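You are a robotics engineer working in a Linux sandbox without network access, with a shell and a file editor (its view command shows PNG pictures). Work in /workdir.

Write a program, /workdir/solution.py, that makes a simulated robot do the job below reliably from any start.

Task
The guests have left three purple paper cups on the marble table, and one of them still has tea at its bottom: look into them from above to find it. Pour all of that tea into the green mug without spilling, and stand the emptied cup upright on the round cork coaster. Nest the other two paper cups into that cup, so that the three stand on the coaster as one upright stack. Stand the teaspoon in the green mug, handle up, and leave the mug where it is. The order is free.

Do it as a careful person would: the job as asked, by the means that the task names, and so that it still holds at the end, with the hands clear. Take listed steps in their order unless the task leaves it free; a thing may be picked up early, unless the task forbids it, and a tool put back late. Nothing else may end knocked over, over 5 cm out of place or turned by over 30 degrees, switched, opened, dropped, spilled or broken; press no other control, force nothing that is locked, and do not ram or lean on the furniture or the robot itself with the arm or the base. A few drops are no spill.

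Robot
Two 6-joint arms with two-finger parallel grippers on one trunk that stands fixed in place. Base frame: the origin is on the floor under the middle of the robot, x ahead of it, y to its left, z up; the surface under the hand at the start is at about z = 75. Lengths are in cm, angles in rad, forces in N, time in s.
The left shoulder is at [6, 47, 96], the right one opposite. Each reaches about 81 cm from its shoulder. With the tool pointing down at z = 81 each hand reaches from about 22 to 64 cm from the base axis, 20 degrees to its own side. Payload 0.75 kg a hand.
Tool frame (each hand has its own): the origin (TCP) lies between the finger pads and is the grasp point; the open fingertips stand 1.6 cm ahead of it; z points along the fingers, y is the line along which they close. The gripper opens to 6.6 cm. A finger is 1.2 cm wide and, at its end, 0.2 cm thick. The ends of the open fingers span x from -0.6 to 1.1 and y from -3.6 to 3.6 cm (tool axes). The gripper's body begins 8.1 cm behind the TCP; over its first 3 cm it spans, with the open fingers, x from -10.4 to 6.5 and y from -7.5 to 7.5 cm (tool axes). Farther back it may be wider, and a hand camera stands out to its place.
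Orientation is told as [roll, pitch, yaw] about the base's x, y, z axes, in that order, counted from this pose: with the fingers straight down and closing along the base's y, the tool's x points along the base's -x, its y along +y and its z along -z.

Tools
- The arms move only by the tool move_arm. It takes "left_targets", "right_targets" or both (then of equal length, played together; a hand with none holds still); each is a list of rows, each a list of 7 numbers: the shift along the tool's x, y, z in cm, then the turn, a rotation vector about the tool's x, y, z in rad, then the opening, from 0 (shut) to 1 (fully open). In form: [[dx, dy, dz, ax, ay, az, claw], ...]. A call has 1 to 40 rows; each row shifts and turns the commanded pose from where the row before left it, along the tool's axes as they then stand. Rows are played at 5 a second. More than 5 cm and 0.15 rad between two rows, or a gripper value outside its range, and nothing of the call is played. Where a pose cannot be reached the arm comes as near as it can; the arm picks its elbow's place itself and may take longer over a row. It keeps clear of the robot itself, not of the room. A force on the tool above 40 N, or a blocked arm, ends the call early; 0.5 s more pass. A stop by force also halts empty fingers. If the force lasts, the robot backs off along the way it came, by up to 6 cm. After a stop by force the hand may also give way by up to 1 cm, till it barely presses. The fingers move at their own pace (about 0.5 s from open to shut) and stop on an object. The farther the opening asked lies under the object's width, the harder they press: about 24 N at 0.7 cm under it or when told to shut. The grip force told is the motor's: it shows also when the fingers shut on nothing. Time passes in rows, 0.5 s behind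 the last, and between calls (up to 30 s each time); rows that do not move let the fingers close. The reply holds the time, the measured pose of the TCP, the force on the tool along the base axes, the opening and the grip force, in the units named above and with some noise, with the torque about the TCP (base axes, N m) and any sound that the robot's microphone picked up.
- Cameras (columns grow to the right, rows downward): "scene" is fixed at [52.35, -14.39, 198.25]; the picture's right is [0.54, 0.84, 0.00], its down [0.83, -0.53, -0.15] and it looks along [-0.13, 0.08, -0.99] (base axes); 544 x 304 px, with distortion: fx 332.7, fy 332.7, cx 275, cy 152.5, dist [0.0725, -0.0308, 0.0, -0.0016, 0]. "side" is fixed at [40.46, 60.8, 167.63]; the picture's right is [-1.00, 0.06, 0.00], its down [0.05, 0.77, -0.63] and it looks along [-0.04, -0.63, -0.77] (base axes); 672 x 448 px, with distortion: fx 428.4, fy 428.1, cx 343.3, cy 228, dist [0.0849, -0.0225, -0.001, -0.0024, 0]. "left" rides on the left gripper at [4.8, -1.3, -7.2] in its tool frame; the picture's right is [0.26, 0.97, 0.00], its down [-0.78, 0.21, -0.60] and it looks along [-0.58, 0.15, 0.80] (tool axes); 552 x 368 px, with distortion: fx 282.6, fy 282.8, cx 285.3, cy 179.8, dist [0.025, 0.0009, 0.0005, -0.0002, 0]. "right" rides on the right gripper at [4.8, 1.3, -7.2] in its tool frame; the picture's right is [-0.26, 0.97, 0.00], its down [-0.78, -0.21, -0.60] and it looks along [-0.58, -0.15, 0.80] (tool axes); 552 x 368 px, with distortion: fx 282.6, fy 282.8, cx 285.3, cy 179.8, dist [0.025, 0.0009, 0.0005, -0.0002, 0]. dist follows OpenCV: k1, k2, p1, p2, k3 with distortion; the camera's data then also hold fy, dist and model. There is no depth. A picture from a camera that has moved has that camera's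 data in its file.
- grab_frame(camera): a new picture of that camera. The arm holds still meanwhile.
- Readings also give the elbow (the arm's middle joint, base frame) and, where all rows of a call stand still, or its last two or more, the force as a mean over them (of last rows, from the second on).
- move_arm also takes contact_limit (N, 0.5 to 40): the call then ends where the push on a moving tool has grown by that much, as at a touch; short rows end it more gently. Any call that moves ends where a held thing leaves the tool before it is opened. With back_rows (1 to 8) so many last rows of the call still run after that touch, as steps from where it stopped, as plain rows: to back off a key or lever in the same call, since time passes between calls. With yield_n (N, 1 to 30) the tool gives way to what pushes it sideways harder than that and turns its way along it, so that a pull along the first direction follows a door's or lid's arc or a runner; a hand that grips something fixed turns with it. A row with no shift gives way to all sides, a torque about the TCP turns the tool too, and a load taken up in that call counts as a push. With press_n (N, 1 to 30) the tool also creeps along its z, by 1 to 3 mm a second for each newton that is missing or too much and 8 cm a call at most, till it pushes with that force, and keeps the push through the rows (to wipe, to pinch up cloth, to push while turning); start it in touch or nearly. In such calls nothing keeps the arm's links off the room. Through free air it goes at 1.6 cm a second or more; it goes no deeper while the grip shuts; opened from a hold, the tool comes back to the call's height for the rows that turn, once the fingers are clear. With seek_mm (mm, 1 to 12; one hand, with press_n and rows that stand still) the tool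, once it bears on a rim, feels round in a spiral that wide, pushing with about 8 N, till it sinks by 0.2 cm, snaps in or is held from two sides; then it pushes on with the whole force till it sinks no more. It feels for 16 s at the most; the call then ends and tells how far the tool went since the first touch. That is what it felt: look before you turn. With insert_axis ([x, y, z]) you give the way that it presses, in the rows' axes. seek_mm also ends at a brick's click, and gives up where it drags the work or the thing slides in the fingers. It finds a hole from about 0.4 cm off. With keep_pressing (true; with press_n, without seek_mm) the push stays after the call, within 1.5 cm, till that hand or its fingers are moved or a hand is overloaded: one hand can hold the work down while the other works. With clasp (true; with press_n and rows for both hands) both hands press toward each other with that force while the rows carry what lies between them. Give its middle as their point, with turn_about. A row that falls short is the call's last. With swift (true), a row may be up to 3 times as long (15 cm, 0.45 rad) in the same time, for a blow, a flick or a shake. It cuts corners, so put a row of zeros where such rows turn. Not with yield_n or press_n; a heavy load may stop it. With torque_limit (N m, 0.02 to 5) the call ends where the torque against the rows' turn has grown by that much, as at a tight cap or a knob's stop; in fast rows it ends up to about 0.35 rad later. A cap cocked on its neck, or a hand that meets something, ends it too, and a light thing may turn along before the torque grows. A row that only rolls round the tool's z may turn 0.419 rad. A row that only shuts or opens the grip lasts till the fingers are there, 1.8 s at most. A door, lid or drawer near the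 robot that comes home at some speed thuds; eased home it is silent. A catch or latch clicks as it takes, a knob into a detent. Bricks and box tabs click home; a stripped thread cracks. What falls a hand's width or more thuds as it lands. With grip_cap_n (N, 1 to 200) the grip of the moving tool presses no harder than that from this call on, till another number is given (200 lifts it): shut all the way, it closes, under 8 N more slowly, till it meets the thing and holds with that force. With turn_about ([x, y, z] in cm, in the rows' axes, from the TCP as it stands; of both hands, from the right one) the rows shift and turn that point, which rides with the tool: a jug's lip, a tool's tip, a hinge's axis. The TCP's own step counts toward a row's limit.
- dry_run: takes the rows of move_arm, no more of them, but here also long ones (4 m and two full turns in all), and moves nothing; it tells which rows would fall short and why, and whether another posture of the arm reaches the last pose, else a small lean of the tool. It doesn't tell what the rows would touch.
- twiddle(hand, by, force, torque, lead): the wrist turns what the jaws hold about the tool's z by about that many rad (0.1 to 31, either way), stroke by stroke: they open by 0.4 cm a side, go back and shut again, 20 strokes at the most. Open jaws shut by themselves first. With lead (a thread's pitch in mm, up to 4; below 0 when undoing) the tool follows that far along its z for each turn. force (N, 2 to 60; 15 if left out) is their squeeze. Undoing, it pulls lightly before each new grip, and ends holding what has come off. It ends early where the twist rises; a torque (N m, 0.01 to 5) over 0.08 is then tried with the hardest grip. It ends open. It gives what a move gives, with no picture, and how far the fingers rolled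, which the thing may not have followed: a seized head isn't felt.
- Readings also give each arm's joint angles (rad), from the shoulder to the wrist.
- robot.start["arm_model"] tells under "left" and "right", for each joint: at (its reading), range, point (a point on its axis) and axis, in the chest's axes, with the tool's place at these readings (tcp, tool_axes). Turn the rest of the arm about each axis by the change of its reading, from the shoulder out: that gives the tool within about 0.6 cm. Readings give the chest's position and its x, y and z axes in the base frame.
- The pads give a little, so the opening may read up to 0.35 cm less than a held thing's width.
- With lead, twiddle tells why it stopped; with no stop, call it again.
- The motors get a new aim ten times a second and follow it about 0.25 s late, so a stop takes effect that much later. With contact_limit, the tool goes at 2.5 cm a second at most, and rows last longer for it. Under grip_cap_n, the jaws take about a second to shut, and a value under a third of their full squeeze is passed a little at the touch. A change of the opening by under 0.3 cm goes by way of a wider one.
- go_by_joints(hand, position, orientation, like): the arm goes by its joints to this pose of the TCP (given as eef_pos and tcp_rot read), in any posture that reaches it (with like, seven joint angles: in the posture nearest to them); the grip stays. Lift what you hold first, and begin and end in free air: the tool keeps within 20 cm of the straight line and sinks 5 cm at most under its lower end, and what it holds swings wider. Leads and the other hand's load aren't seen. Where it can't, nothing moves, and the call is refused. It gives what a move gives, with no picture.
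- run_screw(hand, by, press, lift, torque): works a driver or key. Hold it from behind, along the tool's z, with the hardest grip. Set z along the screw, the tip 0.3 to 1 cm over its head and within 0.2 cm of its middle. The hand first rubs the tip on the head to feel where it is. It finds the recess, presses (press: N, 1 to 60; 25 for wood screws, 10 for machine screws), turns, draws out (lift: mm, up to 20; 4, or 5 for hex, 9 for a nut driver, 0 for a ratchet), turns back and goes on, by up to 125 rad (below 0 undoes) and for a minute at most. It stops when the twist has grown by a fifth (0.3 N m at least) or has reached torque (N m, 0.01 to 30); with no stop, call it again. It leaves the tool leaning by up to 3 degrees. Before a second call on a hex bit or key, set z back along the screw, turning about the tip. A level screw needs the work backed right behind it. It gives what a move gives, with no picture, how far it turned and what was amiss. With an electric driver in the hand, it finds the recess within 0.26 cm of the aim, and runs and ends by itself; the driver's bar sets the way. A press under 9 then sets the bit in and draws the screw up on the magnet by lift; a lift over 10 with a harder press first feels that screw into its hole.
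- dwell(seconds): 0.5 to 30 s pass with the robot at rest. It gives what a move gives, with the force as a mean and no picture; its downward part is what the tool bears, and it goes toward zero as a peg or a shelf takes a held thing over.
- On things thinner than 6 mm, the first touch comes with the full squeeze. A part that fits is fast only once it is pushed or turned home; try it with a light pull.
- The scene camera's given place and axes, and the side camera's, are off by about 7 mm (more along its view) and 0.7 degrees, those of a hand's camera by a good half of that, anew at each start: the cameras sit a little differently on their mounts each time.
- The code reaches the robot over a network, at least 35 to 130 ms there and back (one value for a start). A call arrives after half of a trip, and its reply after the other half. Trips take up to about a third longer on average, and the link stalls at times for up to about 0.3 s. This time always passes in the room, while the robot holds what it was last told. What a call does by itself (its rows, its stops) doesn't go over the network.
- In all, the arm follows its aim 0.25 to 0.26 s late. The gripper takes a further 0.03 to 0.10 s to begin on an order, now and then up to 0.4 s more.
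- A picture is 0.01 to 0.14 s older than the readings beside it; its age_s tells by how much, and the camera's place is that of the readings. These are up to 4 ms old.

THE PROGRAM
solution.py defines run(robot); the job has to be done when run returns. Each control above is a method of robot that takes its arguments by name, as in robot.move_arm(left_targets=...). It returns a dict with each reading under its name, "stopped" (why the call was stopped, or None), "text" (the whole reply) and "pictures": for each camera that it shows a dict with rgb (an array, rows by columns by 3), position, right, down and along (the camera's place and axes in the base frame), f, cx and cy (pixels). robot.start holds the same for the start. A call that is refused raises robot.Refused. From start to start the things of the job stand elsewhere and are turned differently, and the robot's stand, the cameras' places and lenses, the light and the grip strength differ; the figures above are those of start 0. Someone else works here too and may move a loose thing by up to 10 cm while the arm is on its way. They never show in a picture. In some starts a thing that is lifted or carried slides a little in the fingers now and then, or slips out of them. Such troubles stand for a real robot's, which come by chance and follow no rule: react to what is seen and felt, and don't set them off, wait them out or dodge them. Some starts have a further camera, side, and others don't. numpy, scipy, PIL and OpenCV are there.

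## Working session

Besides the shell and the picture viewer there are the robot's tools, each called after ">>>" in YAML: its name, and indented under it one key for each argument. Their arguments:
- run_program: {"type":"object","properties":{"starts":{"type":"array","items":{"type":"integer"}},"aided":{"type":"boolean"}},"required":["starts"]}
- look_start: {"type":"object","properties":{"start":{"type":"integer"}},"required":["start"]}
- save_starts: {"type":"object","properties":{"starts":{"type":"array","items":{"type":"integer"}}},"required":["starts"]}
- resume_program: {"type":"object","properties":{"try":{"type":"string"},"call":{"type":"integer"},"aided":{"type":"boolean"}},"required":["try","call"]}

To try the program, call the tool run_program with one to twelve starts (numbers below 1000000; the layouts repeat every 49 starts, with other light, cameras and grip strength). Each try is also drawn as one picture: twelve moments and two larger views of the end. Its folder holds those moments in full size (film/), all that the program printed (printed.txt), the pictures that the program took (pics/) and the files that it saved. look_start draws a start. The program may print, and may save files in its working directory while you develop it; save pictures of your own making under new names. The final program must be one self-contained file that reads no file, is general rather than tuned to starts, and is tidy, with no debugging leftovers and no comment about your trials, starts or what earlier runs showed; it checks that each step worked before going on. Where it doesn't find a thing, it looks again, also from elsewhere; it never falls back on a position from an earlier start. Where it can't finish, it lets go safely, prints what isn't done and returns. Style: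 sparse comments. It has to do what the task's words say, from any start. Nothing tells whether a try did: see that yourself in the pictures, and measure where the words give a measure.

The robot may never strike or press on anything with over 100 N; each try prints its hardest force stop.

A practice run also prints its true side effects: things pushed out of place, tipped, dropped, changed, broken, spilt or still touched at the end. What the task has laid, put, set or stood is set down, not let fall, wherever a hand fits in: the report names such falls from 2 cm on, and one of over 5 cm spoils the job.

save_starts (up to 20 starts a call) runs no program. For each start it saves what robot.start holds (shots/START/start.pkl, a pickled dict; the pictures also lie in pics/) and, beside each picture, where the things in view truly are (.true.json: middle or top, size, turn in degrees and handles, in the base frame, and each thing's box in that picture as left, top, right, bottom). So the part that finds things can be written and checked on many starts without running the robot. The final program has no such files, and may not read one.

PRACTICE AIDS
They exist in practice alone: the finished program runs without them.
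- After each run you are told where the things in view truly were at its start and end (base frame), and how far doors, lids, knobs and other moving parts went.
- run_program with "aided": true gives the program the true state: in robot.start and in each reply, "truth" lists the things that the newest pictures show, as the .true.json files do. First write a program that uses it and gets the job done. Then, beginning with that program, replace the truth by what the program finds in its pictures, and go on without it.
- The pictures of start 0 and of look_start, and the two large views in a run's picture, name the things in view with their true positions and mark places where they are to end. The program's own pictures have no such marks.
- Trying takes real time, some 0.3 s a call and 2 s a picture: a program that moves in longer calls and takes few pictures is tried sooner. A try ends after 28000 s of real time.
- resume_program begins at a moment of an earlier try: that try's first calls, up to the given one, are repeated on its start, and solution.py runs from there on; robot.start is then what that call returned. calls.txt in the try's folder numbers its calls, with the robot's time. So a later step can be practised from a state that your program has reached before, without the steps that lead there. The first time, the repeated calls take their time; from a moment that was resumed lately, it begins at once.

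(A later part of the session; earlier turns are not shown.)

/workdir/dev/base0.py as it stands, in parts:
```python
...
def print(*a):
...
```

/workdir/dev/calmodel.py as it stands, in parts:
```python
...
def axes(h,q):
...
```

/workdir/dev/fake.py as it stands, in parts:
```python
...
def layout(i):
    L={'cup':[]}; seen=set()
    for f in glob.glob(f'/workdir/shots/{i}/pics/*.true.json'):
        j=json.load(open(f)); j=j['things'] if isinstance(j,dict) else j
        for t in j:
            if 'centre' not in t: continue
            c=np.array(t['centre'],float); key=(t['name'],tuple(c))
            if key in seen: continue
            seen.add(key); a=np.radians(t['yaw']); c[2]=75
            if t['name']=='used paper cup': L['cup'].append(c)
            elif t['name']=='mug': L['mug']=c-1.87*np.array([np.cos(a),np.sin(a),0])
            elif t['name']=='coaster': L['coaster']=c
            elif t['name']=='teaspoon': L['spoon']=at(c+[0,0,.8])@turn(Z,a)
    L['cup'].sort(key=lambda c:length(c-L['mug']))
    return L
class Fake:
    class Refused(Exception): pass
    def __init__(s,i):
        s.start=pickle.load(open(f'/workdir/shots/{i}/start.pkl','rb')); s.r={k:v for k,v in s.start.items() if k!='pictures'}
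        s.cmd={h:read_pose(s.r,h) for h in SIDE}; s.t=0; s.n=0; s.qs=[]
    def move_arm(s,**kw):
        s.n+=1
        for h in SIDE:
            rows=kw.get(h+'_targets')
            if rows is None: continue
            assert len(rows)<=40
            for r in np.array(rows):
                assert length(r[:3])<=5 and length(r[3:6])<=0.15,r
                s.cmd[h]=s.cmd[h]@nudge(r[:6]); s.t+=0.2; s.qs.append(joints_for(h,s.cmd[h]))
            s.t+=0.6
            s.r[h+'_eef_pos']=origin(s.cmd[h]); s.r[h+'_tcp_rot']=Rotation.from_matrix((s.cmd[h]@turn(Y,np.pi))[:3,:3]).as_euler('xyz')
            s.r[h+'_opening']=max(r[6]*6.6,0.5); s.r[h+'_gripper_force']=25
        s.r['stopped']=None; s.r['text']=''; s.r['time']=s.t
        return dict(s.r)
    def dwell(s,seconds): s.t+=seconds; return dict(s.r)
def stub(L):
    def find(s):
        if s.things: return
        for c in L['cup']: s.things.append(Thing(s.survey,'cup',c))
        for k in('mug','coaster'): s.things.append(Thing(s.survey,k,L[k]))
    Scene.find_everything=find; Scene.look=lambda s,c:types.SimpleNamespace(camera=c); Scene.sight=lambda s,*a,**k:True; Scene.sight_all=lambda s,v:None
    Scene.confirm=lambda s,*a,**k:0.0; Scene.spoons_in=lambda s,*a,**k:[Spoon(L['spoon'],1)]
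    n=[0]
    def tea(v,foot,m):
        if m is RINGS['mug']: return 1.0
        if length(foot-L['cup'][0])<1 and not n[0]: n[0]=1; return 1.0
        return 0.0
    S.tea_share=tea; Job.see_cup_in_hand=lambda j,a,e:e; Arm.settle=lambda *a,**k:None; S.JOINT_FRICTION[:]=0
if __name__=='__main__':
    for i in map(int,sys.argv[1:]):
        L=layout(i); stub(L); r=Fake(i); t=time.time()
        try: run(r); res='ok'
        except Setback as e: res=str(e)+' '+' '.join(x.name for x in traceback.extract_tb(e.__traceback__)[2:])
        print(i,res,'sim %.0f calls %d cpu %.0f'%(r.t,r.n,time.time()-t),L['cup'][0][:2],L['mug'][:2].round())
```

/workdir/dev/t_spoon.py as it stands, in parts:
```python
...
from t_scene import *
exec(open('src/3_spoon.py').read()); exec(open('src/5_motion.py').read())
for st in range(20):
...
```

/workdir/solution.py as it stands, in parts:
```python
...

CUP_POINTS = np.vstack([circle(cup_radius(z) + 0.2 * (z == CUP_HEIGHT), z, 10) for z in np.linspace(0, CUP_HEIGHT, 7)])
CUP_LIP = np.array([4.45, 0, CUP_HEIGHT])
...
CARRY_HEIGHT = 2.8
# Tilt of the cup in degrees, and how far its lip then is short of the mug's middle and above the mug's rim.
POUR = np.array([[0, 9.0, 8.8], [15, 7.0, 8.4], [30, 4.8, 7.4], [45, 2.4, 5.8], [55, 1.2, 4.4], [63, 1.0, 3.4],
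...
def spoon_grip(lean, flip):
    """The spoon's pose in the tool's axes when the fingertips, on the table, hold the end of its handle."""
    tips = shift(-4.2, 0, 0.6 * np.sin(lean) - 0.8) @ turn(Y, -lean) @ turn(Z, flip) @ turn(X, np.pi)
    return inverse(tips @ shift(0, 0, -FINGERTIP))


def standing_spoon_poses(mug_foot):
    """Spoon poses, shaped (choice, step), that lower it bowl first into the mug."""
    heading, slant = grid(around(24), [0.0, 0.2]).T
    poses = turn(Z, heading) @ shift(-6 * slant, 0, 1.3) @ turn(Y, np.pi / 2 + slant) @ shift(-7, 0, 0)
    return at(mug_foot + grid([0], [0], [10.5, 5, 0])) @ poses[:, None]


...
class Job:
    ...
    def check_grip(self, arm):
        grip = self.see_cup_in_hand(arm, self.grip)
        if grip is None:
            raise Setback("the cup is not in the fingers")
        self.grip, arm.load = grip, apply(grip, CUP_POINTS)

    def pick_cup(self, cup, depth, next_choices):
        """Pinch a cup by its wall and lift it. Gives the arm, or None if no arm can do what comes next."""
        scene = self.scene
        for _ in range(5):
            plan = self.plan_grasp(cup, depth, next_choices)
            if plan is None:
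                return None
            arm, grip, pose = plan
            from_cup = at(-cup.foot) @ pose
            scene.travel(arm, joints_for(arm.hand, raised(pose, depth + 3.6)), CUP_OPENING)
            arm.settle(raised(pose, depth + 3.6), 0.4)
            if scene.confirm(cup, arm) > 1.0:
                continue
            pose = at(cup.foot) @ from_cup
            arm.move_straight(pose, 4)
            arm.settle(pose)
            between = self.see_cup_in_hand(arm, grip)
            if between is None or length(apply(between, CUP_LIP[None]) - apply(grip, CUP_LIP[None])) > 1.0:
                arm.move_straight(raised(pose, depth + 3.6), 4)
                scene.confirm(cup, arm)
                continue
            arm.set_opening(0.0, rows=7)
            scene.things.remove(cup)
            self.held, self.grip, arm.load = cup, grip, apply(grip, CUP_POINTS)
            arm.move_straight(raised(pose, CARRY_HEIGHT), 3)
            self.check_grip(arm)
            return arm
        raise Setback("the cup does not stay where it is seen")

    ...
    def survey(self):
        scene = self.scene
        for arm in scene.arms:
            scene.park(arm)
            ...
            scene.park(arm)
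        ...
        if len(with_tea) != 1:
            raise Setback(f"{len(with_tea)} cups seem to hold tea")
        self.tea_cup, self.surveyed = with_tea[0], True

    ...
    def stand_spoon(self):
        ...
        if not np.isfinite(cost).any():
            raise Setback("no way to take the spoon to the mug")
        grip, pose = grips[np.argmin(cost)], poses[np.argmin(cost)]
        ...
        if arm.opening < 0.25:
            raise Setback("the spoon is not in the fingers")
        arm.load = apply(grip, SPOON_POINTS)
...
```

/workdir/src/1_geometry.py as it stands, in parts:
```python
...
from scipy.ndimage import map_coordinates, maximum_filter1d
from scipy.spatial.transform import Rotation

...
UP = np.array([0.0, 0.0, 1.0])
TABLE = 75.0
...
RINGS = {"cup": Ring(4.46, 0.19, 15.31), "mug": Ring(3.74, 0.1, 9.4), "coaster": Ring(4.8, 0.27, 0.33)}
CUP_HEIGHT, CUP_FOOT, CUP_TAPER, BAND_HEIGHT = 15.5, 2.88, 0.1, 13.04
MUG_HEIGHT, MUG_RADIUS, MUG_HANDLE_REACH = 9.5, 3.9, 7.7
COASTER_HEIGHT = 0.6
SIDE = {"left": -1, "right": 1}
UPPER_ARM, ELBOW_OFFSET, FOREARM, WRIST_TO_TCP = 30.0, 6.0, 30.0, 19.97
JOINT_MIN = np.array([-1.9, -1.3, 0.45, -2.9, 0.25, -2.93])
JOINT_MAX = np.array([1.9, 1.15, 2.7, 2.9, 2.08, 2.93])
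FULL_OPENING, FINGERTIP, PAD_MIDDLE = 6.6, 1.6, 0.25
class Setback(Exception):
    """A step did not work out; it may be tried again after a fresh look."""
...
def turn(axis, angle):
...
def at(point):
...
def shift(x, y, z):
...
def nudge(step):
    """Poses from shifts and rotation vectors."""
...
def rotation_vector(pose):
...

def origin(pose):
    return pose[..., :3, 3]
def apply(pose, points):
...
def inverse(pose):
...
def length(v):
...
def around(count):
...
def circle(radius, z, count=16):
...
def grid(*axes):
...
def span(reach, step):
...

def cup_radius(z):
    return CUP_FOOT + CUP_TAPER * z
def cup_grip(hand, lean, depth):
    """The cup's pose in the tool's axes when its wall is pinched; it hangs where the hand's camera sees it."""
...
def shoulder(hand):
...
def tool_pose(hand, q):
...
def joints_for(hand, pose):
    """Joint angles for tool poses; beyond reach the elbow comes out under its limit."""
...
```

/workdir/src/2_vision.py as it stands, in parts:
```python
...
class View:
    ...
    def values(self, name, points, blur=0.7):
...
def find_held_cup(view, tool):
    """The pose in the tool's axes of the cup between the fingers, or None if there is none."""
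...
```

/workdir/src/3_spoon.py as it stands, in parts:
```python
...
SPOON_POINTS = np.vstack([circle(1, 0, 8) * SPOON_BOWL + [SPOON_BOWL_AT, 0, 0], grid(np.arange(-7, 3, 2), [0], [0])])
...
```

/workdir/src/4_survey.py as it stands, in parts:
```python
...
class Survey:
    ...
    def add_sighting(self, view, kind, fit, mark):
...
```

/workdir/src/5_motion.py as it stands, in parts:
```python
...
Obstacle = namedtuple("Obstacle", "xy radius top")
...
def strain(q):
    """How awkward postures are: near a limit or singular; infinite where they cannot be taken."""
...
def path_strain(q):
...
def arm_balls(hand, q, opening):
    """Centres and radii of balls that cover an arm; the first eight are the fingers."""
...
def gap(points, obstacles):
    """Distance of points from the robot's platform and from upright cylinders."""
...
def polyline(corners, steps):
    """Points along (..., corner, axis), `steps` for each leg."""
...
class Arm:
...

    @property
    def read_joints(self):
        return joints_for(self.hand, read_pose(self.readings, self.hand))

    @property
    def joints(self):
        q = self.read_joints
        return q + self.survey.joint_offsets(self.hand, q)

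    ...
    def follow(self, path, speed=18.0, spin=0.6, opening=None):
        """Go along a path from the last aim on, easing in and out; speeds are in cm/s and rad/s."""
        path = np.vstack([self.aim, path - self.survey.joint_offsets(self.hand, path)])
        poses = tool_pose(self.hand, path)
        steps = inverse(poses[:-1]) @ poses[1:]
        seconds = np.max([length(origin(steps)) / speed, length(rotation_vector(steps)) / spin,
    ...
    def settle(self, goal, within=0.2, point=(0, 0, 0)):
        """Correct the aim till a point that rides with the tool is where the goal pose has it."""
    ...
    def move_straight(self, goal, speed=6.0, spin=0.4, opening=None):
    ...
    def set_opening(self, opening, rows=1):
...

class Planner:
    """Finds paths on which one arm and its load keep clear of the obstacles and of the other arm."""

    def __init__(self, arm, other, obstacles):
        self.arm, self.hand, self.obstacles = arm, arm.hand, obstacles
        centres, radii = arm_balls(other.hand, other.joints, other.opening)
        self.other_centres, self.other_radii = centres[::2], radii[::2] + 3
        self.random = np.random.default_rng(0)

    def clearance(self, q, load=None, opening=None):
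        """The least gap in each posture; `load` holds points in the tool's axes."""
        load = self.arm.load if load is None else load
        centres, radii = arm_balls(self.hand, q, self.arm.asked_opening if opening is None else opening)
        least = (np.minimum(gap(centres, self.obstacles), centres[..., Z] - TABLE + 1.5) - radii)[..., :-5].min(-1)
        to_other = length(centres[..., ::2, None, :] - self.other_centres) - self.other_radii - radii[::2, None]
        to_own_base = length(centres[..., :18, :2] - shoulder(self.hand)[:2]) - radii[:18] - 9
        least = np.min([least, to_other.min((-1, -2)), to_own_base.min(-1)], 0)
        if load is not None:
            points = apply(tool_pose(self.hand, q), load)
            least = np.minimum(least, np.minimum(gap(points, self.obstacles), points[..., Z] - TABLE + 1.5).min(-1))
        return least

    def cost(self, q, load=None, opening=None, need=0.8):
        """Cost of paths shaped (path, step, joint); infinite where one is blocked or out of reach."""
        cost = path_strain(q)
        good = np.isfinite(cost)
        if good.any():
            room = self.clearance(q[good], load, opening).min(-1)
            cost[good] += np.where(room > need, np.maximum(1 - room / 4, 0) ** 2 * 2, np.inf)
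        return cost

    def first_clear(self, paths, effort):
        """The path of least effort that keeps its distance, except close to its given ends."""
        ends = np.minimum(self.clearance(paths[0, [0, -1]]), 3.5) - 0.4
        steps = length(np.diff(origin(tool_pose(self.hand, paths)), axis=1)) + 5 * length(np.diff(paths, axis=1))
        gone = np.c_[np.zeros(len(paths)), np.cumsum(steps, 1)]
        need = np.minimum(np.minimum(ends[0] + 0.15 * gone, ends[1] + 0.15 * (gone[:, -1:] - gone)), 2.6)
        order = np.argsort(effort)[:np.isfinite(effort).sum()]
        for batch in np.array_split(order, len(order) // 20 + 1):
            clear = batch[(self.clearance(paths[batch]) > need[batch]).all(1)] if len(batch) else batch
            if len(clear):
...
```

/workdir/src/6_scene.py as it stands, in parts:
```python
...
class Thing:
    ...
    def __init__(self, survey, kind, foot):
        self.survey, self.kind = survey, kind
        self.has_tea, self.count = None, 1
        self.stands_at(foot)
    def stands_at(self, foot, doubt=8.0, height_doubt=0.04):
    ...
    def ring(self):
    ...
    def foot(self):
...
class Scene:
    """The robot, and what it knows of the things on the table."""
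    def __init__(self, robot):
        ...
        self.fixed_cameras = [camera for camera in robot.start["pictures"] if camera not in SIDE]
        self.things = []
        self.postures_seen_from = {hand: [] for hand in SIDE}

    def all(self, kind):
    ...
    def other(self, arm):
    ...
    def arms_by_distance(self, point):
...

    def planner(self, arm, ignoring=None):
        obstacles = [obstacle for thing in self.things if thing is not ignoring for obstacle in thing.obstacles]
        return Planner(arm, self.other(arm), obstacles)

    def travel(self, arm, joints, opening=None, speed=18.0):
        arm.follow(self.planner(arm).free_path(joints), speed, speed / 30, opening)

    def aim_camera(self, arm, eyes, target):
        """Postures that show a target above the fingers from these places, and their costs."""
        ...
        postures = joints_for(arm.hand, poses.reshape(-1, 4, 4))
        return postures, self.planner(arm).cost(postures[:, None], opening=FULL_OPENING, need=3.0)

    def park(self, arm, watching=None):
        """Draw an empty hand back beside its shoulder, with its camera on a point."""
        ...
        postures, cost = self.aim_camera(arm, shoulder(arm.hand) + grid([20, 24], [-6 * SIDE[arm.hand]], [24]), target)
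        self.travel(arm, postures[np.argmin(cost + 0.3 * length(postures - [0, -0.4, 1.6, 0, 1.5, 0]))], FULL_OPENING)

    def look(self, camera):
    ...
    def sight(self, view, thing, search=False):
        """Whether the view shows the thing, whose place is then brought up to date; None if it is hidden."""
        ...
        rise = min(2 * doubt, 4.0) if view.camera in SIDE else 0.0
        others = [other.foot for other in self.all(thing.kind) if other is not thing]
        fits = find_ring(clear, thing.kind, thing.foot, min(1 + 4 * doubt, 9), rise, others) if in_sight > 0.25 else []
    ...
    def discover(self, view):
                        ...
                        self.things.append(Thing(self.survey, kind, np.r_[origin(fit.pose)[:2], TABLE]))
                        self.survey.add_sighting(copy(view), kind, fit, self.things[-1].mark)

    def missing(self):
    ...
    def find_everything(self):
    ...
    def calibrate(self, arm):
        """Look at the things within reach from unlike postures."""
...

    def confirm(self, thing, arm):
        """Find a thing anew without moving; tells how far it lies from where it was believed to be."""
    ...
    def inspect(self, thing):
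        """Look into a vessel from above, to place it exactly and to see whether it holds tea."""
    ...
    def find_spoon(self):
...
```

View /workdir/v/a1.png

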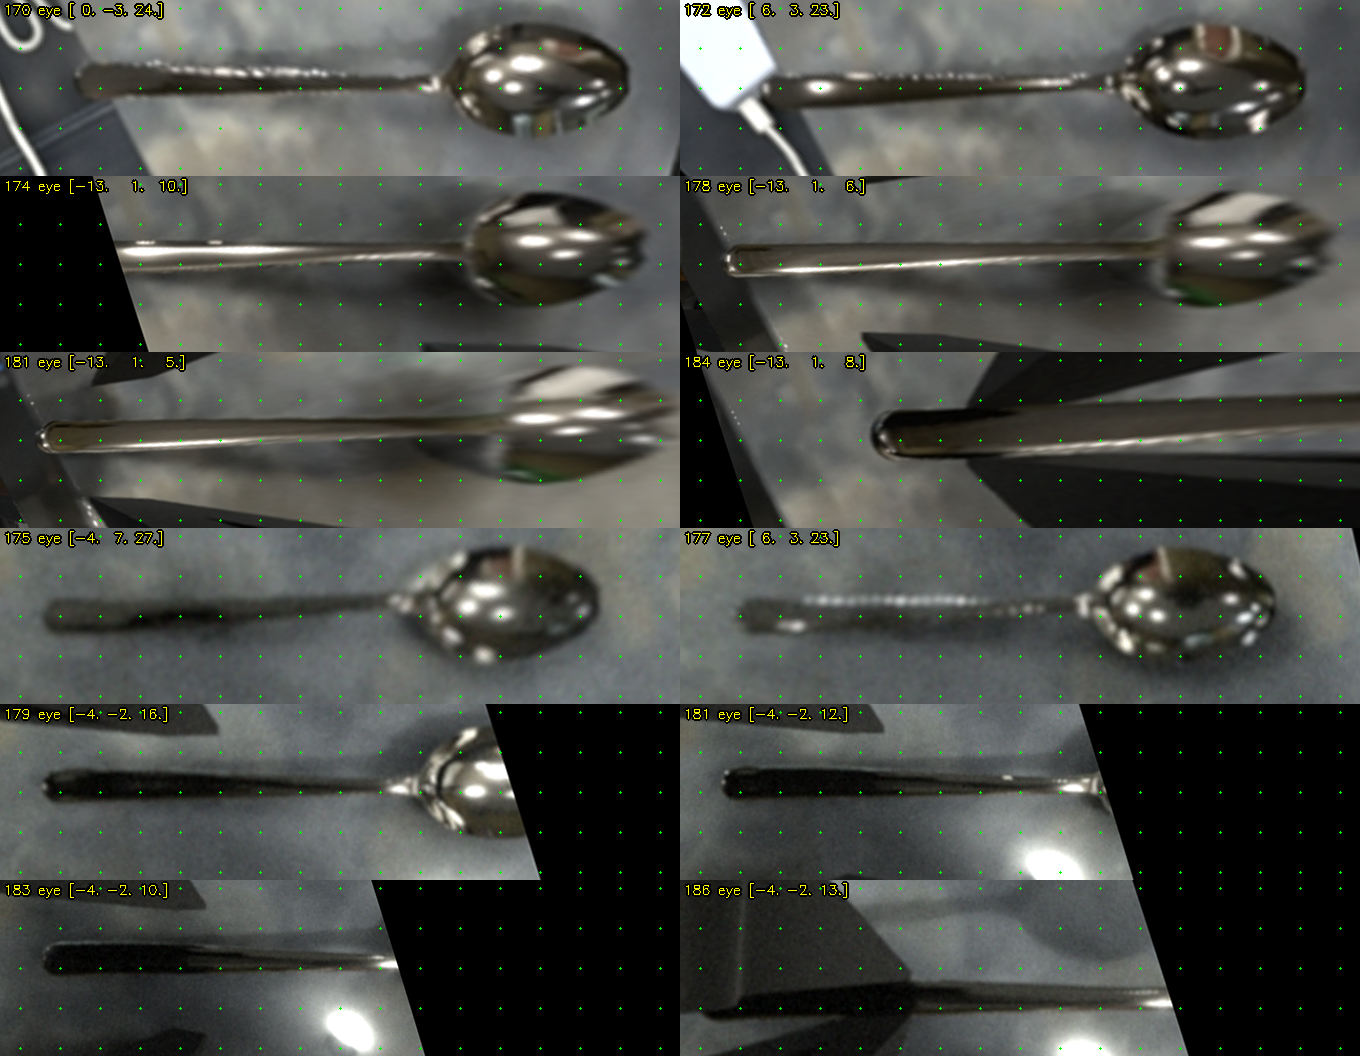

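View /workdir/v/a2.png

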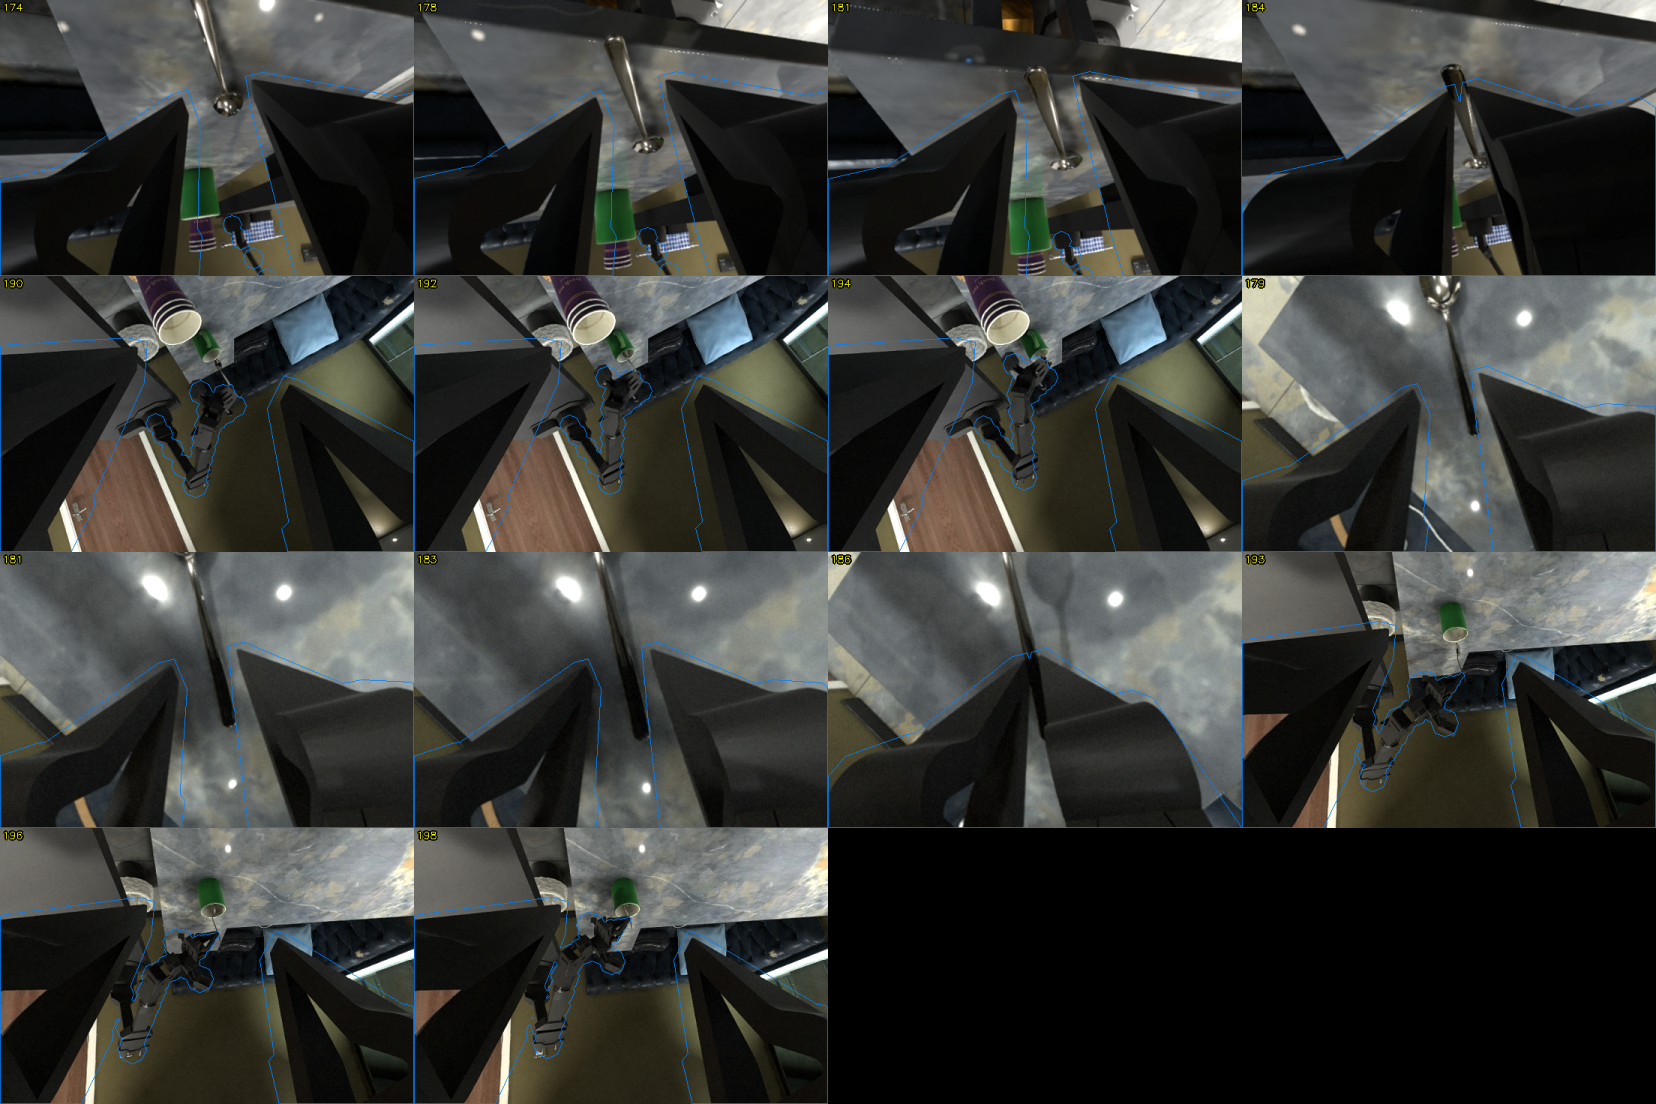

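```bash
cd /workdir && python3 - <<'EOF'
s=open('src/5_motion.py').read()
a=s.index('class Planner:')
s=s[:a]+'''class Planner:
    """Finds paths on which one arm and its load keep clear of the obstacles and of the other arm."""

    def __init__(self, hand, load, opening, other, obstacles):
        self.hand, self.load, self.opening, self.obstacles = hand, load, opening, obstacles
        centres, radii = arm_balls(other.hand, other.joints, other.opening)
        self.other_centres, self.other_radii = centres[::2], radii[::2] + 3
        self.random = np.random.default_rng(0)

    def clearance(self, q):
        """The least gap in each posture."""
        centres, radii = arm_balls(self.hand, q, self.opening)
        least = (np.minimum(gap(centres, self.obstacles), centres[..., Z] - TABLE + 1.5) - radii)[..., :-5].min(-1)
        to_other = length(centres[..., ::2, None, :] - self.other_centres) - self.other_radii - radii[::2, None]
        to_own_base = length(centres[..., :18, :2] - shoulder(self.hand)[:2]) - radii[:18] - 9
        least = np.min([least, to_other.min((-1, -2)), to_own_base.min(-1)], 0)
        if self.load is not None:
            points = apply(tool_pose(self.hand, q), self.load)
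            least = np.minimum(least, np.minimum(gap(points, self.obstacles), points[..., Z] - TABLE + 1.5).min(-1))
        return least

    def cost(self, q, need=0.8):
        """Cost of paths shaped (path, step, joint); infinite where one is blocked or out of reach."""
        cost = path_strain(q)
        good = np.isfinite(cost)
        if good.any():
            room = self.clearance(q[good]).min(-1)
            cost[good] += np.where(room > need, np.maximum(1 - room / 4, 0) ** 2 * 2, np.inf)
        return cost

    def detours(self, start, goal, count, spread, lift):
        """Paths of three legs that stray more and more from the straight one."""
        offsets = (self.random.normal(size=(count, 2, len(start))) * spread + lift) * np.linspace(0, 1.5, count)[:, None, None]
        shares = np.sort(np.clip(self.random.uniform(-0.3, 1.3, (count, 2, 1)), 0, 1), axis=1)
        corners = np.zeros((count, 4, 1)) + [start, start, start, goal]
        corners[:, 1:3] += shares * (goal - start) + offsets
        return polyline(corners, 18)

    def first_clear(self, paths, effort):
        """The path of least effort that keeps its distance, except close to its ends; None if there is none."""
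        ends = np.minimum(self.clearance(paths[0, [0, -1]]), 3.5) - 0.4
        steps = length(np.diff(origin(tool_pose(self.hand, paths)), axis=1)) + 5 * length(np.diff(paths, axis=1))
        gone = np.c_[np.zeros(len(paths)), np.cumsum(steps, 1)]
        need = np.minimum(np.minimum(ends[0] + 0.15 * gone, ends[1] + 0.15 * (gone[:, -1:] - gone)), 2.6)
        order = np.argsort(effort)[:np.isfinite(effort).sum()]
        for batch in np.array_split(order, len(order) // 20 + 1):
            clear = batch[(self.clearance(paths[batch]) > need[batch]).all(1)] if len(batch) else batch
            if len(clear):
                return paths[clear[0], 1:]
        return None

    def free_path(self, start, goal):
        """A path between postures."""
        paths = self.detours(start, goal, 400, [0.3, 0.3, 0.3, 0.4, 0.3, 0.3], [0, -0.4, -0.1, 0, 0, 0])
        inside = np.isfinite(strain(paths)) | (np.abs(paths - start).max(-1) < 0.3)
        effort = length(np.diff(paths, axis=1) * [2, 2, 2, 1, 1, 0.5]).sum(1)
        return self.first_clear(paths, np.where(inside.all(1), effort, np.inf))

    def steady_path(self, start, goal):
        """A path between tool poses on which the load tilts no more than at the path's ends."""
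        wrist = shift(0, 0, -WRIST_TO_TCP)
        start, goal = start @ wrist, goal @ wrist
        change = at(-origin(goal)) @ goal @ inverse(start) @ at(origin(start))
        yaw = heading_of(change)
        tilt = np.r_[0, 0, 0, rotation_vector(turn(Z, -yaw) @ change)]
        states = self.detours(np.r_[origin(start), 0, 0], np.r_[origin(goal), 1, 1], 900, [8, 8, 7, 0.3, 0.4], [0, 0, 7, 0, 0])
        yaws = np.where(np.arange(900) % 3, yaw, yaw - np.sign(yaw) * 2 * np.pi)[:, None] * states[..., 3]
        poses = (at(states[..., :3]) @ turn(Z, yaws) @ nudge(tilt * np.clip(states[..., 4:], 0, 1))
                 @ at(-origin(start)) @ start @ inverse(wrist))
        paths = joints_for(self.hand, poses)
        travel = length(np.diff(origin(poses), axis=1)) + 5 * np.abs(np.diff(yaws))
        sideways = length(np.diff(origin(poses)[..., :2], axis=1))
        height = np.maximum(poses[:, 1:, Z, 3] - poses[:, :1, Z, 3], 0) + 10 * length(tilt) * states[:, 1:, 4]
        eased = np.where(np.abs(paths - paths[:, :1]) < 0.05, np.clip(paths, JOINT_MIN + 0.01, JOINT_MAX - 0.01), paths)
        return self.first_clear(paths, (travel + 0.04 * sideways * height).sum(1) / 20 + path_strain(eased))
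'''
s=s.replace('''        """Go along a path from the last aim on, easing in and out; speeds are in cm/s and rad/s."""
''','''        """Go along a path from the last aim on, easing in and out; speeds are in cm/s and rad/s."""
        if path is None:
            raise Setback(f"the {self.hand} arm finds no clear way")
''')
open('src/5_motion.py','w').write(s)

s=open('src/1_geometry.py').read()
s=s.replace('def origin(pose):','''def heading_of(pose):
    """The part of a pose's turn that is about the upright."""
    return np.arctan2(pose[Y, X] - pose[X, Y], pose[X, X] + pose[Y, Y])


def raised(pose, height):
    return shift(0, 0, height) @ pose


def origin(pose):''')
open('src/1_geometry.py','w').write(s)

s=open('src/6_scene.py').read()
s=s.replace('''    def planner(self, arm, ignoring=None):
        obstacles = [obstacle for thing in self.things if thing is not ignoring for obstacle in thing.obstacles]
        return Planner(arm, self.other(arm), obstacles)

    def travel(self, arm, joints, opening=None, speed=18.0):
        arm.follow(self.planner(arm).free_path(joints), speed, speed / 30, opening)
''','''    def planner(self, arm, opening, load=None, ignoring=()):
        obstacles = [obstacle for thing in self.things if thing not in ignoring for obstacle in thing.obstacles]
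        return Planner(arm.hand, load, opening, self.other(arm), obstacles)

    def travel(self, arm, joints, opening, speed=18.0):
        planner = self.planner(arm, max(opening, arm.opening), arm.load)
        arm.follow(planner.free_path(arm.joints, joints), speed, speed / 30, opening)
''').replace("self.planner(arm).cost(postures[:, None], opening=FULL_OPENING, need=3.0)","self.planner(arm, FULL_OPENING).cost(postures[:, None], need=3.0)")
s=s.replace('''        self.things = []
''','''        self.things, self.places_on_table = [], []
''').replace('''                        self.survey.add_sighting(copy(view), kind, fit, self.things[-1].mark)
''','''                        self.places_on_table.append(self.things[-1].mark)
                        self.survey.add_sighting(copy(view), kind, fit, self.things[-1].mark)
''').replace('''    def aim_camera(''','''    def free_places(self, ignoring):
        """Places for a cup between those where things have stood."""
        corners = self.survey.values[np.array(self.places_on_table)][:, :2]
        places = grid(*np.linspace(corners.min(0), corners.max(0), 30).T, [TABLE])
        obstacles = [Obstacle(thing.foot, MUG_HANDLE_REACH if thing.kind == "mug" else 6.0, np.inf)
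                     for thing in self.things if thing is not ignoring]
        return places[(Delaunay(corners).find_simplex(places[:, :2]) >= 0) & (gap(places, obstacles) > 5.5)]

    def aim_camera(''')
open('src/6_scene.py','w').write(s)
s=open('src/1_geometry.py').read()
s=s.replace('from scipy.spatial.transform','from scipy.spatial import Delaunay\nfrom scipy.spatial.transform')
open('src/1_geometry.py','w').write(s)
EOF
cat > src/7_job.py <<'EOF'
# ---------------------------------------------------------------- handling cups

Goal = namedtuple("Goal", "thing routes penalty")
CUP_POINTS = np.vstack([circle(cup_radius(z) + 0.2 * (z == CUP_HEIGHT), z, 10) for z in np.linspace(0, CUP_HEIGHT, 7)])
CUP_OPENING, CUP_LEANS, CARRY_HEIGHT = 4.0, (0.0, 0.2, 0.4, 0.55), 2.8
# Tilt of the cup in degrees, how far its lip then is short of the mug's middle and above the mug's rim,
# and how fast it tilts to get there.
POUR = np.array([[50, 1.8, 5.1, 0.2], [58, 1.2, 4.0, 0.1], [66, 1.0, 3.1, 0.05], [73, 1.0, 2.6, 0.04],
                 [80, 0.9, 2.2, 0.04], [88, 0.7, 2.2, 0.05], [101, 0.5, 2.3, 0.1]])


def pouring_into(mug):
    """Cup poses about the mug, shaped (route, step), for all headings and for several places on the cup's rim."""
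    heading, lip = grid(around(24), span(1.0, 0.45)).T
    tilt, back, height, _ = POUR.T
    poses = shift(-back, 0, MUG_HEIGHT + height) @ turn(Y, np.radians(tilt)) @ shift(-RINGS["cup"].radius, 0, -CUP_HEIGHT)
    return Goal(mug, turn(Z, heading)[:, None] @ poses @ turn(Z, lip)[:, None], 0.8 * lip ** 2)


def lowering_onto(thing, *heights):
    return Goal(thing, turn(Z, around(24))[:, None] @ shift(0, 0, heights), 0.0)


class CupHandler:
    """Pinches cups by their wall, one at a time, carries them and sets them down."""

    def __init__(self, scene):
        self.scene = scene
        self.cup = self.arm = self.grip = None

    @property
    def pose(self):
        return self.arm.pose @ self.grip

    def route_costs(self, arm, cup, grip, goal):
        """The first posture and the cost of each of a goal's routes."""
        postures = joints_for(arm.hand, at(goal.thing.foot) @ goal.routes @ inverse(grip))
        ignoring = [cup] + [goal.thing] * (goal.thing.kind == "cup")
        cost = self.scene.planner(arm, 0.0, apply(grip, cup.points), ignoring).cost(postures)
        return postures[:, 0], cost + goal.penalty + 1.5 * np.abs(np.diff(postures[..., 3], axis=1)).max(1)

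    def plan_carry(self, arm, cup, grip, start, goal):
        """One of the goal's routes and a path to its beginning, or None."""
        postures, cost = self.route_costs(arm, cup, grip, goal)
        planner = self.scene.planner(arm, 0.0, apply(grip, cup.points), [cup])
        for route in goal.routes[cheapest(cost + 0.3 * length(postures - joints_for(arm.hand, start)), 3)]:
            path = planner.steady_path(start, at(goal.thing.foot) @ route[0] @ inverse(grip))
            if path is not None:
                return route, path
        return None

    def plan_grasp(self, cup, goal):
        """The arm, grip and tool pose that suit both the cup's place and its goal, or None."""
        grasps, costs = [], []
        for arm, lean in product(self.scene.arms, CUP_LEANS):
            grip = cup_grip(arm.hand, lean, cup.stacked + (1.3 if cup.has_tea else 0.9))
            poses = at(cup.foot) @ turn(Z, around(24)) @ inverse(grip)
            postures = joints_for(arm.hand, np.stack([raised(poses, 4.5), poses], 1))
            cost = self.scene.planner(arm, CUP_OPENING, ignoring=[cup]).cost(postures)
            if np.isfinite(cost).any():
                next_postures, next_cost = self.route_costs(arm, cup, grip, goal)
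                costs += list(cost + 2.5 * lean ** 2 + (next_cost + 0.3 * length(postures[:, 1:] - next_postures)).min(1))
                grasps += [(arm, grip, pose) for pose in poses]
        for arm, grip, pose in (grasps[i] for i in cheapest(np.array(costs), 8)):
            if self.plan_carry(arm, cup, grip, raised(pose, CARRY_HEIGHT), goal):
                return arm, grip, pose
        return None

    def see_cup(self):
        return find_held_cup(self.scene.look(self.arm.hand), self.arm.pose)

    def check_grip(self):
        grip = self.see_cup()
        if grip is None:
            raise Setback("the cup is not in the fingers")
        self.grip, self.arm.load = grip, apply(grip, self.cup.points)

    def pick(self, cup, goal):
        """Pinch a cup and lift it; False if no arm can take it from there to its goal."""
        scene = self.scene
        for _ in range(5):
            plan = self.plan_grasp(cup, goal)
            if plan is None:
                return False
            arm, grip, pose = plan
            from_cup, hover = at(-cup.foot) @ pose, cup.ring[Z] + 3.8 - pose[Z, 3]
            scene.park(scene.other(arm), goal.thing.ring)
            scene.travel(arm, joints_for(arm.hand, raised(pose, hover)), CUP_OPENING)
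            arm.settle(raised(pose, hover), 0.4)
            if scene.confirm(cup, arm) > 1.0:
                continue
            pose = at(cup.foot) @ from_cup
            arm.move_straight(pose, 4)
            arm.settle(pose)
            if scene.confirm(cup, arm) < 0.5:
                break
            arm.move_straight(raised(pose, hover), 4)
        else:
            raise Setback("the cup does not stay where it is seen")
        arm.set_opening(0.0, rows=7)
        scene.things.remove(cup)
        self.cup, self.arm, self.grip, arm.load = cup, arm, grip, apply(grip, cup.points)
        arm.move_straight(raised(pose, CARRY_HEIGHT), 3)
        arm.settle(raised(pose, CARRY_HEIGHT), 0.6)
        self.check_grip()
        return True

    def bring(self, goal):
        """Carry the cup to the beginning of one of a goal's routes and give that route; None if out of reach."""
        for _ in range(5):
            self.scene.refresh()
            plan = self.plan_carry(self.arm, self.cup, self.grip, self.arm.pose, goal)
            if plan is None:
                return None
            route, path = plan
            self.arm.follow(path, 10.0, 0.3 if self.cup.has_tea else 0.45)
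            self.check_grip()
            if goal.thing is self.cup or self.scene.confirm(goal.thing, self.arm) < 0.7:
                return route
        raise Setback(f"the {goal.thing.kind} does not stay where it is seen")

    def aside(self, cup, towards):
        """The goal of standing a cup on a free place of the table, as near to a point as can be."""
        places = self.scene.free_places(cup)
        order = np.argsort(length((places - towards)[:, :2]))
        places = places[order[np.unique((len(order) - 1) * np.arange(40) ** 2 // 39 ** 2)]]
        routes = at(places - cup.foot)[:, None, None] @ lowering_onto(cup, cup.stacked + CARRY_HEIGHT, cup.stacked).routes
        return Goal(cup, np.concatenate(routes), np.repeat(length((places - towards)[:, :2]), routes.shape[1]) / 3)

    def fetch(self, cup, goal):
        """Bring a cup to a goal, passing it from arm to arm by way of the table if need be."""
        near = shoulder(self.scene.arms_by_distance(goal.thing.foot)[0].hand)
        for _ in range(3):
            if self.cup is None and not (self.pick(cup, goal) or self.pick(cup, self.aside(cup, near))):
                raise Setback("a cup is out of reach")
            route = self.bring(goal)
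            if route is not None:
                return route
            self.put_aside(near)
        raise Setback(f"no arm can take the cup to the {goal.thing.kind}")

    def move_to(self, pose, speed=4.0, spin=0.4, within=0.2):
        pose = pose @ inverse(self.grip)
        self.arm.move_straight(pose, speed, spin)
        self.arm.settle(pose, within, origin(self.grip))

    def release(self):
        self.arm.set_opening(self.arm.opening + 2.3, rows=5)
        self.cup = self.arm.load = None
        self.arm.move_straight(raised(self.arm.pose, CUP_HEIGHT + 4.0 - inverse(self.grip)[Z, 3]), 3)

    def set_down(self, pose):
        cup = self.cup
        self.move_to(raised(pose, 0.7))
        self.check_grip()
        self.move_to(raised(pose, -0.1), 1.5, within=0.35)
        cup.stands_at(origin(pose), 0.5)
        self.scene.things.append(cup)
        self.release()
        self.scene.confirm(cup, self.arm)

    def put_aside(self, towards):
        route = self.bring(self.aside(self.cup, towards))
        if route is None:
            raise Setback("no free place for the cup is within reach")
        self.set_down(at(self.cup.foot) @ route[-1])


# ---------------------------------------------------------------- the job

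SPOON_OPENING = 3.2


def spoon_grip(lean, flip):
    """The spoon's pose in the tool's axes when the fingertips, on the table, hold the end of its handle."""
    tips = shift(-3.8, 0, 0.6 * np.sin(lean) - 0.8) @ turn(Y, -lean) @ turn(Z, flip) @ turn(X, np.pi)
    return inverse(tips @ shift(0, 0, -FINGERTIP))


def standing_spoon_poses(mug_foot):
    """Spoon poses, shaped (choice, step), that lower it bowl first into the mug."""
    heading, slant = grid(around(24), [0.0, 0.2]).T
    poses = turn(Z, heading) @ shift(-6 * slant, 0, 1.3) @ turn(Y, np.pi / 2 + slant) @ shift(-7, 0, 0)
    return at(mug_foot + grid([0], [0], [10.5, 5, 0])) @ poses[:, None]


class Job:
    def __init__(self, robot):
        self.scene = Scene(robot)
        self.cups = CupHandler(self.scene)
        self.tea_cup = self.mug = self.coaster = None
        self.spoon_stands = False

    def survey(self):
        scene = self.scene
        for arm in scene.arms:
            scene.park(arm)
        scene.find_everything()
        for arm in scene.arms:
            scene.calibrate(arm)
            scene.park(arm)
        for cup in scene.all("cup"):
            scene.park(scene.inspect(cup))
        with_tea = [cup for cup in scene.all("cup") if cup.has_tea]
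        if len(with_tea) != 1:
            raise Setback(f"{len(with_tea)} cups seem to hold tea")
        self.tea_cup, self.mug, self.coaster = with_tea[0], scene.all("mug")[0], scene.all("coaster")[0]

    def pour(self):
        cups, mug = self.cups, self.mug
        route = cups.fetch(self.tea_cup, pouring_into(mug))
        for step, spin in enumerate(POUR[:, 3]):
            cups.move_to(at(mug.foot) @ route[step], 4.0, spin, 0.7 if step else 0.35)
            cups.check_grip()
        self.scene.readings.update(self.scene.robot.dwell(seconds=4))
        self.tea_cup.has_tea = None
        cups.arm.follow(joints_for(cups.arm.hand, at(mug.foot) @ route[::-1] @ inverse(cups.grip)), 6.0, 0.3)

    def stand_on_coaster(self):
        cup, coaster = self.tea_cup, self.coaster
        route = self.cups.fetch(cup, lowering_onto(coaster, cup.stacked + CARRY_HEIGHT, cup.stacked + COASTER_HEIGHT))
        self.cups.set_down(at(coaster.foot) @ route[-1])

    def check_pour(self):
        for vessel in (self.tea_cup, self.mug):
            self.scene.park(self.scene.inspect(vessel))

    def nest_one(self):
        scene, cups, stack = self.scene, self.cups, self.tea_cup
        cup = min((cup for cup in scene.all("cup") if cup is not stack), key=lambda cup: length(cup.foot - stack.foot))
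        route = cups.fetch(cup, lowering_onto(stack, CUP_HEIGHT + 2, CUP_HEIGHT + 1, 10, 5, 2.5))
        for pose in route[1:-1]:
            cups.move_to(at(stack.foot) @ pose)
            cups.check_grip()
        fingertips = apply(inverse(cups.grip), grid([-0.7, 0.7], [0], [FINGERTIP]))
        height = CUP_HEIGHT - fingertips[:, Z].min() + 0.2
        cups.move_to(at(stack.foot + height * UP) @ turn(Z, heading_of(route[0])), 2.0, within=0.35)
        cups.release()
        base = stack.foot[Z] - stack.stacked
        stack.count += 1
        stack.stands_at(stack.foot + 1.5 * UP, 0.5, 0.5)
        scene.confirm(stack, cups.arm)
        stack.stacked = stack.foot[Z] - base

    def stand_spoon(self):
        scene, mug = self.scene, self.mug
        for arm in scene.arms:
            scene.park(arm, mug.ring)
        spoon = scene.find_spoon()
        arm = scene.arms_by_distance(origin(spoon))[0]

        def stand_choices(grip):
            poses = standing_spoon_poses(mug.foot) @ inverse(grip)
            postures = joints_for(arm.hand, poses)
            return at(-mug.foot) @ poses, postures[:, 0], scene.planner(arm, 1.0).cost(postures)

        leans, flips = grid([0.1, 0.25, 0.4, 0.55], [0, np.pi]).T
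        grips = spoon_grip(leans, flips)
        poses = spoon @ inverse(grips)
        cost = scene.planner(arm, SPOON_OPENING).cost(joints_for(arm.hand, np.stack([raised(poses, 6), raised(poses, 0.5)], 1)))
        cost += [stand_choices(grip)[2].min() for grip in grips]
        if not np.isfinite(cost).any():
            raise Setback("no way to take the spoon to the mug")
        grip, pose = grips[np.argmin(cost)], poses[np.argmin(cost)]
        scene.travel(arm, joints_for(arm.hand, raised(pose, 6)), SPOON_OPENING)
        scene.look(arm.hand)
        arm.move_straight(raised(pose, 1.8))
        arm.settle(raised(pose, 1.8))
        scene.look(arm.hand)
        arm.move_straight(raised(pose, -0.1), 2)
        arm.settle(raised(pose, -0.05), 0.35)
        scene.look(arm.hand)
        arm.set_opening(0.0, rows=6)
        arm.move_straight(raised(pose, 4), 3)
        scene.look(arm.hand)
        if arm.opening < 0.25:
            raise Setback("the spoon is not in the fingers")
        arm.load = apply(grip, SPOON_POINTS)
        for _ in range(4):
            options, postures, cost = stand_choices(grip)
            from_mug = options[np.argmin(cost + 0.3 * length(postures - arm.joints))]
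            scene.travel(arm, joints_for(arm.hand, at(mug.foot) @ from_mug[0]), 0.0, speed=12)
            if scene.confirm(mug, arm) < 1.0:
                break
        for pose in at(mug.foot) @ from_mug:
            arm.move_straight(pose, 4)
            arm.settle(pose, 0.25, apply(grip, np.array([[7.0, 0, 0]]))[0])
            scene.look(scene.other(arm).hand)
        arm.set_opening(SPOON_OPENING, rows=8)
        arm.load = None
        arm.move_straight(raised(arm.pose @ shift(0, 0, -6), 2), 3)
        arm.move_straight(raised(arm.pose, 5))
        scene.park(scene.inspect(mug))
        self.spoon_stands = True


def run(robot):
    job = Job(robot)
    job.survey()
    job.pour()
    job.stand_on_coaster()
    job.check_pour()
    job.nest_one()
    job.nest_one()
    job.stand_spoon()
EOF
python3 - <<'EOF'
s=open('src/7_job.py').read()
l=[x for x in s.split('\n') if x.startswith('CUP_POINTS')][0]
open('src/7_job.py','w').write(s.replace(l+'\n',''))
s=open('src/6_scene.py').read()
s=s.replace("self.has_tea, self.count = None, 1","self.has_tea, self.count, self.stacked = None, 1, 0.0")
s=s.replace('''    @property
    def obstacles(''','''    @property
    def points(self):
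        """Points on a cup's wall, in its own axes."""
        return np.vstack([circle(cup_radius(z) + 0.2 * (z == CUP_HEIGHT), z - self.stacked * (z < CUP_HEIGHT), 10)
                          for z in np.linspace(0, CUP_HEIGHT, 7)])

    @property
    def obstacles(''')
s=s.replace('''    def confirm(''','''    def refresh(self):
        """Follow the things that have been moved."""
        view = self.look(self.fixed_cameras[0])
        for thing in self.things:
            if self.sight(view, thing) is False:
                self.sight(view, thing, search=True)

    def confirm(''')
s=s.replace("others = [other.foot for other in self.all(thing.kind) if other is not thing]",'''others = [other.foot for other in self.things if other is not thing and "coaster" not in (other.kind, thing.kind)]''')
s=s.replace('''        self.travel(arm, postures[np.argmin(cost + 0.3 * length(postures - [0, -0.4, 1.6, 0, 1.5, 0]))], FULL_OPENING)
''','''        posture = postures[np.argmin(cost + 0.3 * length(postures - [0, -0.4, 1.6, 0, 1.5, 0]))]
        if length(posture - arm.joints) > 0.15:
            self.travel(arm, posture, FULL_OPENING)
''')
open('src/6_scene.py','w').write(s)
s=open('src/1_geometry.py').read()
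s=s.replace('def cup_radius(','''def cheapest(costs, most=None):
    """Indices of the finite costs, lowest first."""
    return np.argsort(costs)[:np.isfinite(costs).sum()][:most]


def cup_radius(''')
open('src/1_geometry.py','w').write(s)
s=open('src/5_motion.py').read()
s=s.replace("order = np.argsort(effort)[:np.isfinite(effort).sum()]","order = cheapest(effort)")
open('src/5_motion.py','w').write(s)
s=open('dev/fake.py').read()
s=s.replace("Job.see_cup_in_hand=lambda j,a,e:e","CupHandler.see_cup=lambda j:j.grip").replace("    Scene.find_everything=find;","        s.places_on_table=[t.mark for t in s.things]\n    Scene.find_everything=find;")
s=s.replace("    L['cup'].sort","    L.setdefault('coaster',np.array([30,40,75.])); L['cup'].sort")
s=s.replace("if __name__","""PL=[]
_pg=CupHandler.plan_grasp
def pg(s,cup,goal):
    r=_pg(s,cup,goal); PL.append(goal.thing.kind[:2]+':'+(r[0].hand[0]+'%.0f'%(10*abs(np.arcsin(r[1][0,2]))) if r else '-')); return r
CupHandler.plan_grasp=pg
if __name__""").replace("print(i,res,","print(i,res,' '.join(PL),").replace("L=layout(i); stub(L);","L=layout(i%100); PL.clear(); i<100 or jiggle(L,i); stub(L);").replace("r=Fake(i)","r=Fake(i%100)")
s=s.replace("class Fake:","""def jiggle(L,seed):
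    rng=np.random.default_rng(seed); P=L['cup']+[L['mug'],L['coaster'],L['spoon'][:3,3]]
    L['spoon'][:3,:3]=turn(Z,rng.uniform(0,7))[:3,:3]
    for p in P:
        for _ in range(50):
            a=rng.uniform(0,7); q=p+rng.uniform(3,10)*np.array([np.cos(a),np.sin(a),0])
            if q[0]>26 and min(length((q-o)[:2]) for o in P if o is not p)>12.5 and 23<min(length((q-shoulder(h))[:2]) for h in SIDE)<66: p[:]=q; break
class Fake:""")
open('dev/fake.py','w').write(s)
EOF
python3 dev/fake.py $(seq 0 9) > /tmp/f1.txt 2>&1 & python3 dev/fake.py $(seq 10 19) > /tmp/f2.txt 2>&1; wait; cat /tmp/f1.txt /tmp/f2.txt
```

```text
0 ok mu:r0 co:r5 cu:l0 cu:l2 sim 281 calls 94 cpu 5 [39.8 -1.3] [ 40. -20.]
1 ok mu:l0 cu:l0 cu:l0 sim 277 calls 84 cpu 5 [38.3 18.8] [43. -1.]
2 ok mu:l0 cu:l0 cu:l0 sim 283 calls 86 cpu 6 [31.3 15.8] [35.  3.]
3 ok mu:l0 cu:l0 cu:l0 sim 261 calls 84 cpu 7 [32.7 16.2] [37.  1.]
4 ok mu:l0 cu:l0 cu:l0 sim 286 calls 85 cpu 6 [37.  17.7] [36. -2.]
5 ok mu:l0 cu:l0 cu:l0 sim 293 calls 86 cpu 5 [36.1  7.9] [ 25. -10.]
6 no arm can take the cup to the coaster stand_on_coaster fetch mu:r4 co:- cu:r5 co:- cu:r5 sim 162 calls 57 cpu 3 [39.9  9.8] [43. -9.]
7 ok mu:r0 co:r5 cu:l0 cu:l0 sim 293 calls 95 cpu 8 [40.9 -5. ] [ 31. -25.]
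8 ok mu:l2 cu:l0 cu:l2 sim 260 calls 83 cpu 5 [42.3 22.5] [49. -2.]
9 no arm can take the cup to the mug pour fetch mu:- cu:l0 mu:- cu:l0 mu:- cu:l0 sim 128 calls 48 cpu 2 [46.4 11.2] [ 46. -15.]
10 no arm can take the cup to the coaster stand_on_coaster fetch mu:r2 co:- cu:r4 co:- cu:r5 sim 171 calls 58 cpu 4 [44.8  2.2] [ 37. -19.]
11 ok mu:l2 cu:l0 cu:l0 sim 267 calls 84 cpu 5 [29.9 14. ] [46. -2.]
12 ok mu:l0 cu:l0 cu:l0 sim 287 calls 85 cpu 4 [42.  22.8] [49.  7.]
13 no arm can take the cup to the coaster stand_on_coaster fetch mu:r4 co:- cu:r5 co:- cu:r5 sim 166 calls 57 cpu 3 [43.4  7.5] [47. -9.]
14 no arm can take the cup to the coaster stand_on_coaster fetch mu:r0 co:- cu:r0 co:- cu:r0 sim 177 calls 58 cpu 5 [31.   4.4] [ 25. -15.]
15 ok mu:l0 cu:l0 cu:l0 sim 279 calls 85 cpu 6 [40.4 13.9] [ 31. -11.]
16 ok mu:l0 cu:l0 cu:l4 sim 286 calls 84 cpu 5 [40.3 20.1] [43.  8.]
17 ok mu:l2 cu:l0 cu:l0 sim 291 calls 84 cpu 7 [37.9 20.6] [38. -6.]
18 no arm can take the cup to the coaster stand_on_coaster fetch mu:r4 co:- cu:r4 co:- cu:r4 sim 170 calls 58 cpu 4 [32.6 12.2] [ 38. -14.]
19 the right arm cannot go straight to its goal stand_on_coaster fetch put_aside set_down release move_straight mu:r5 sim 130 calls 38 cpu 2 [50.2  3.1] [ 43. -20.]
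```

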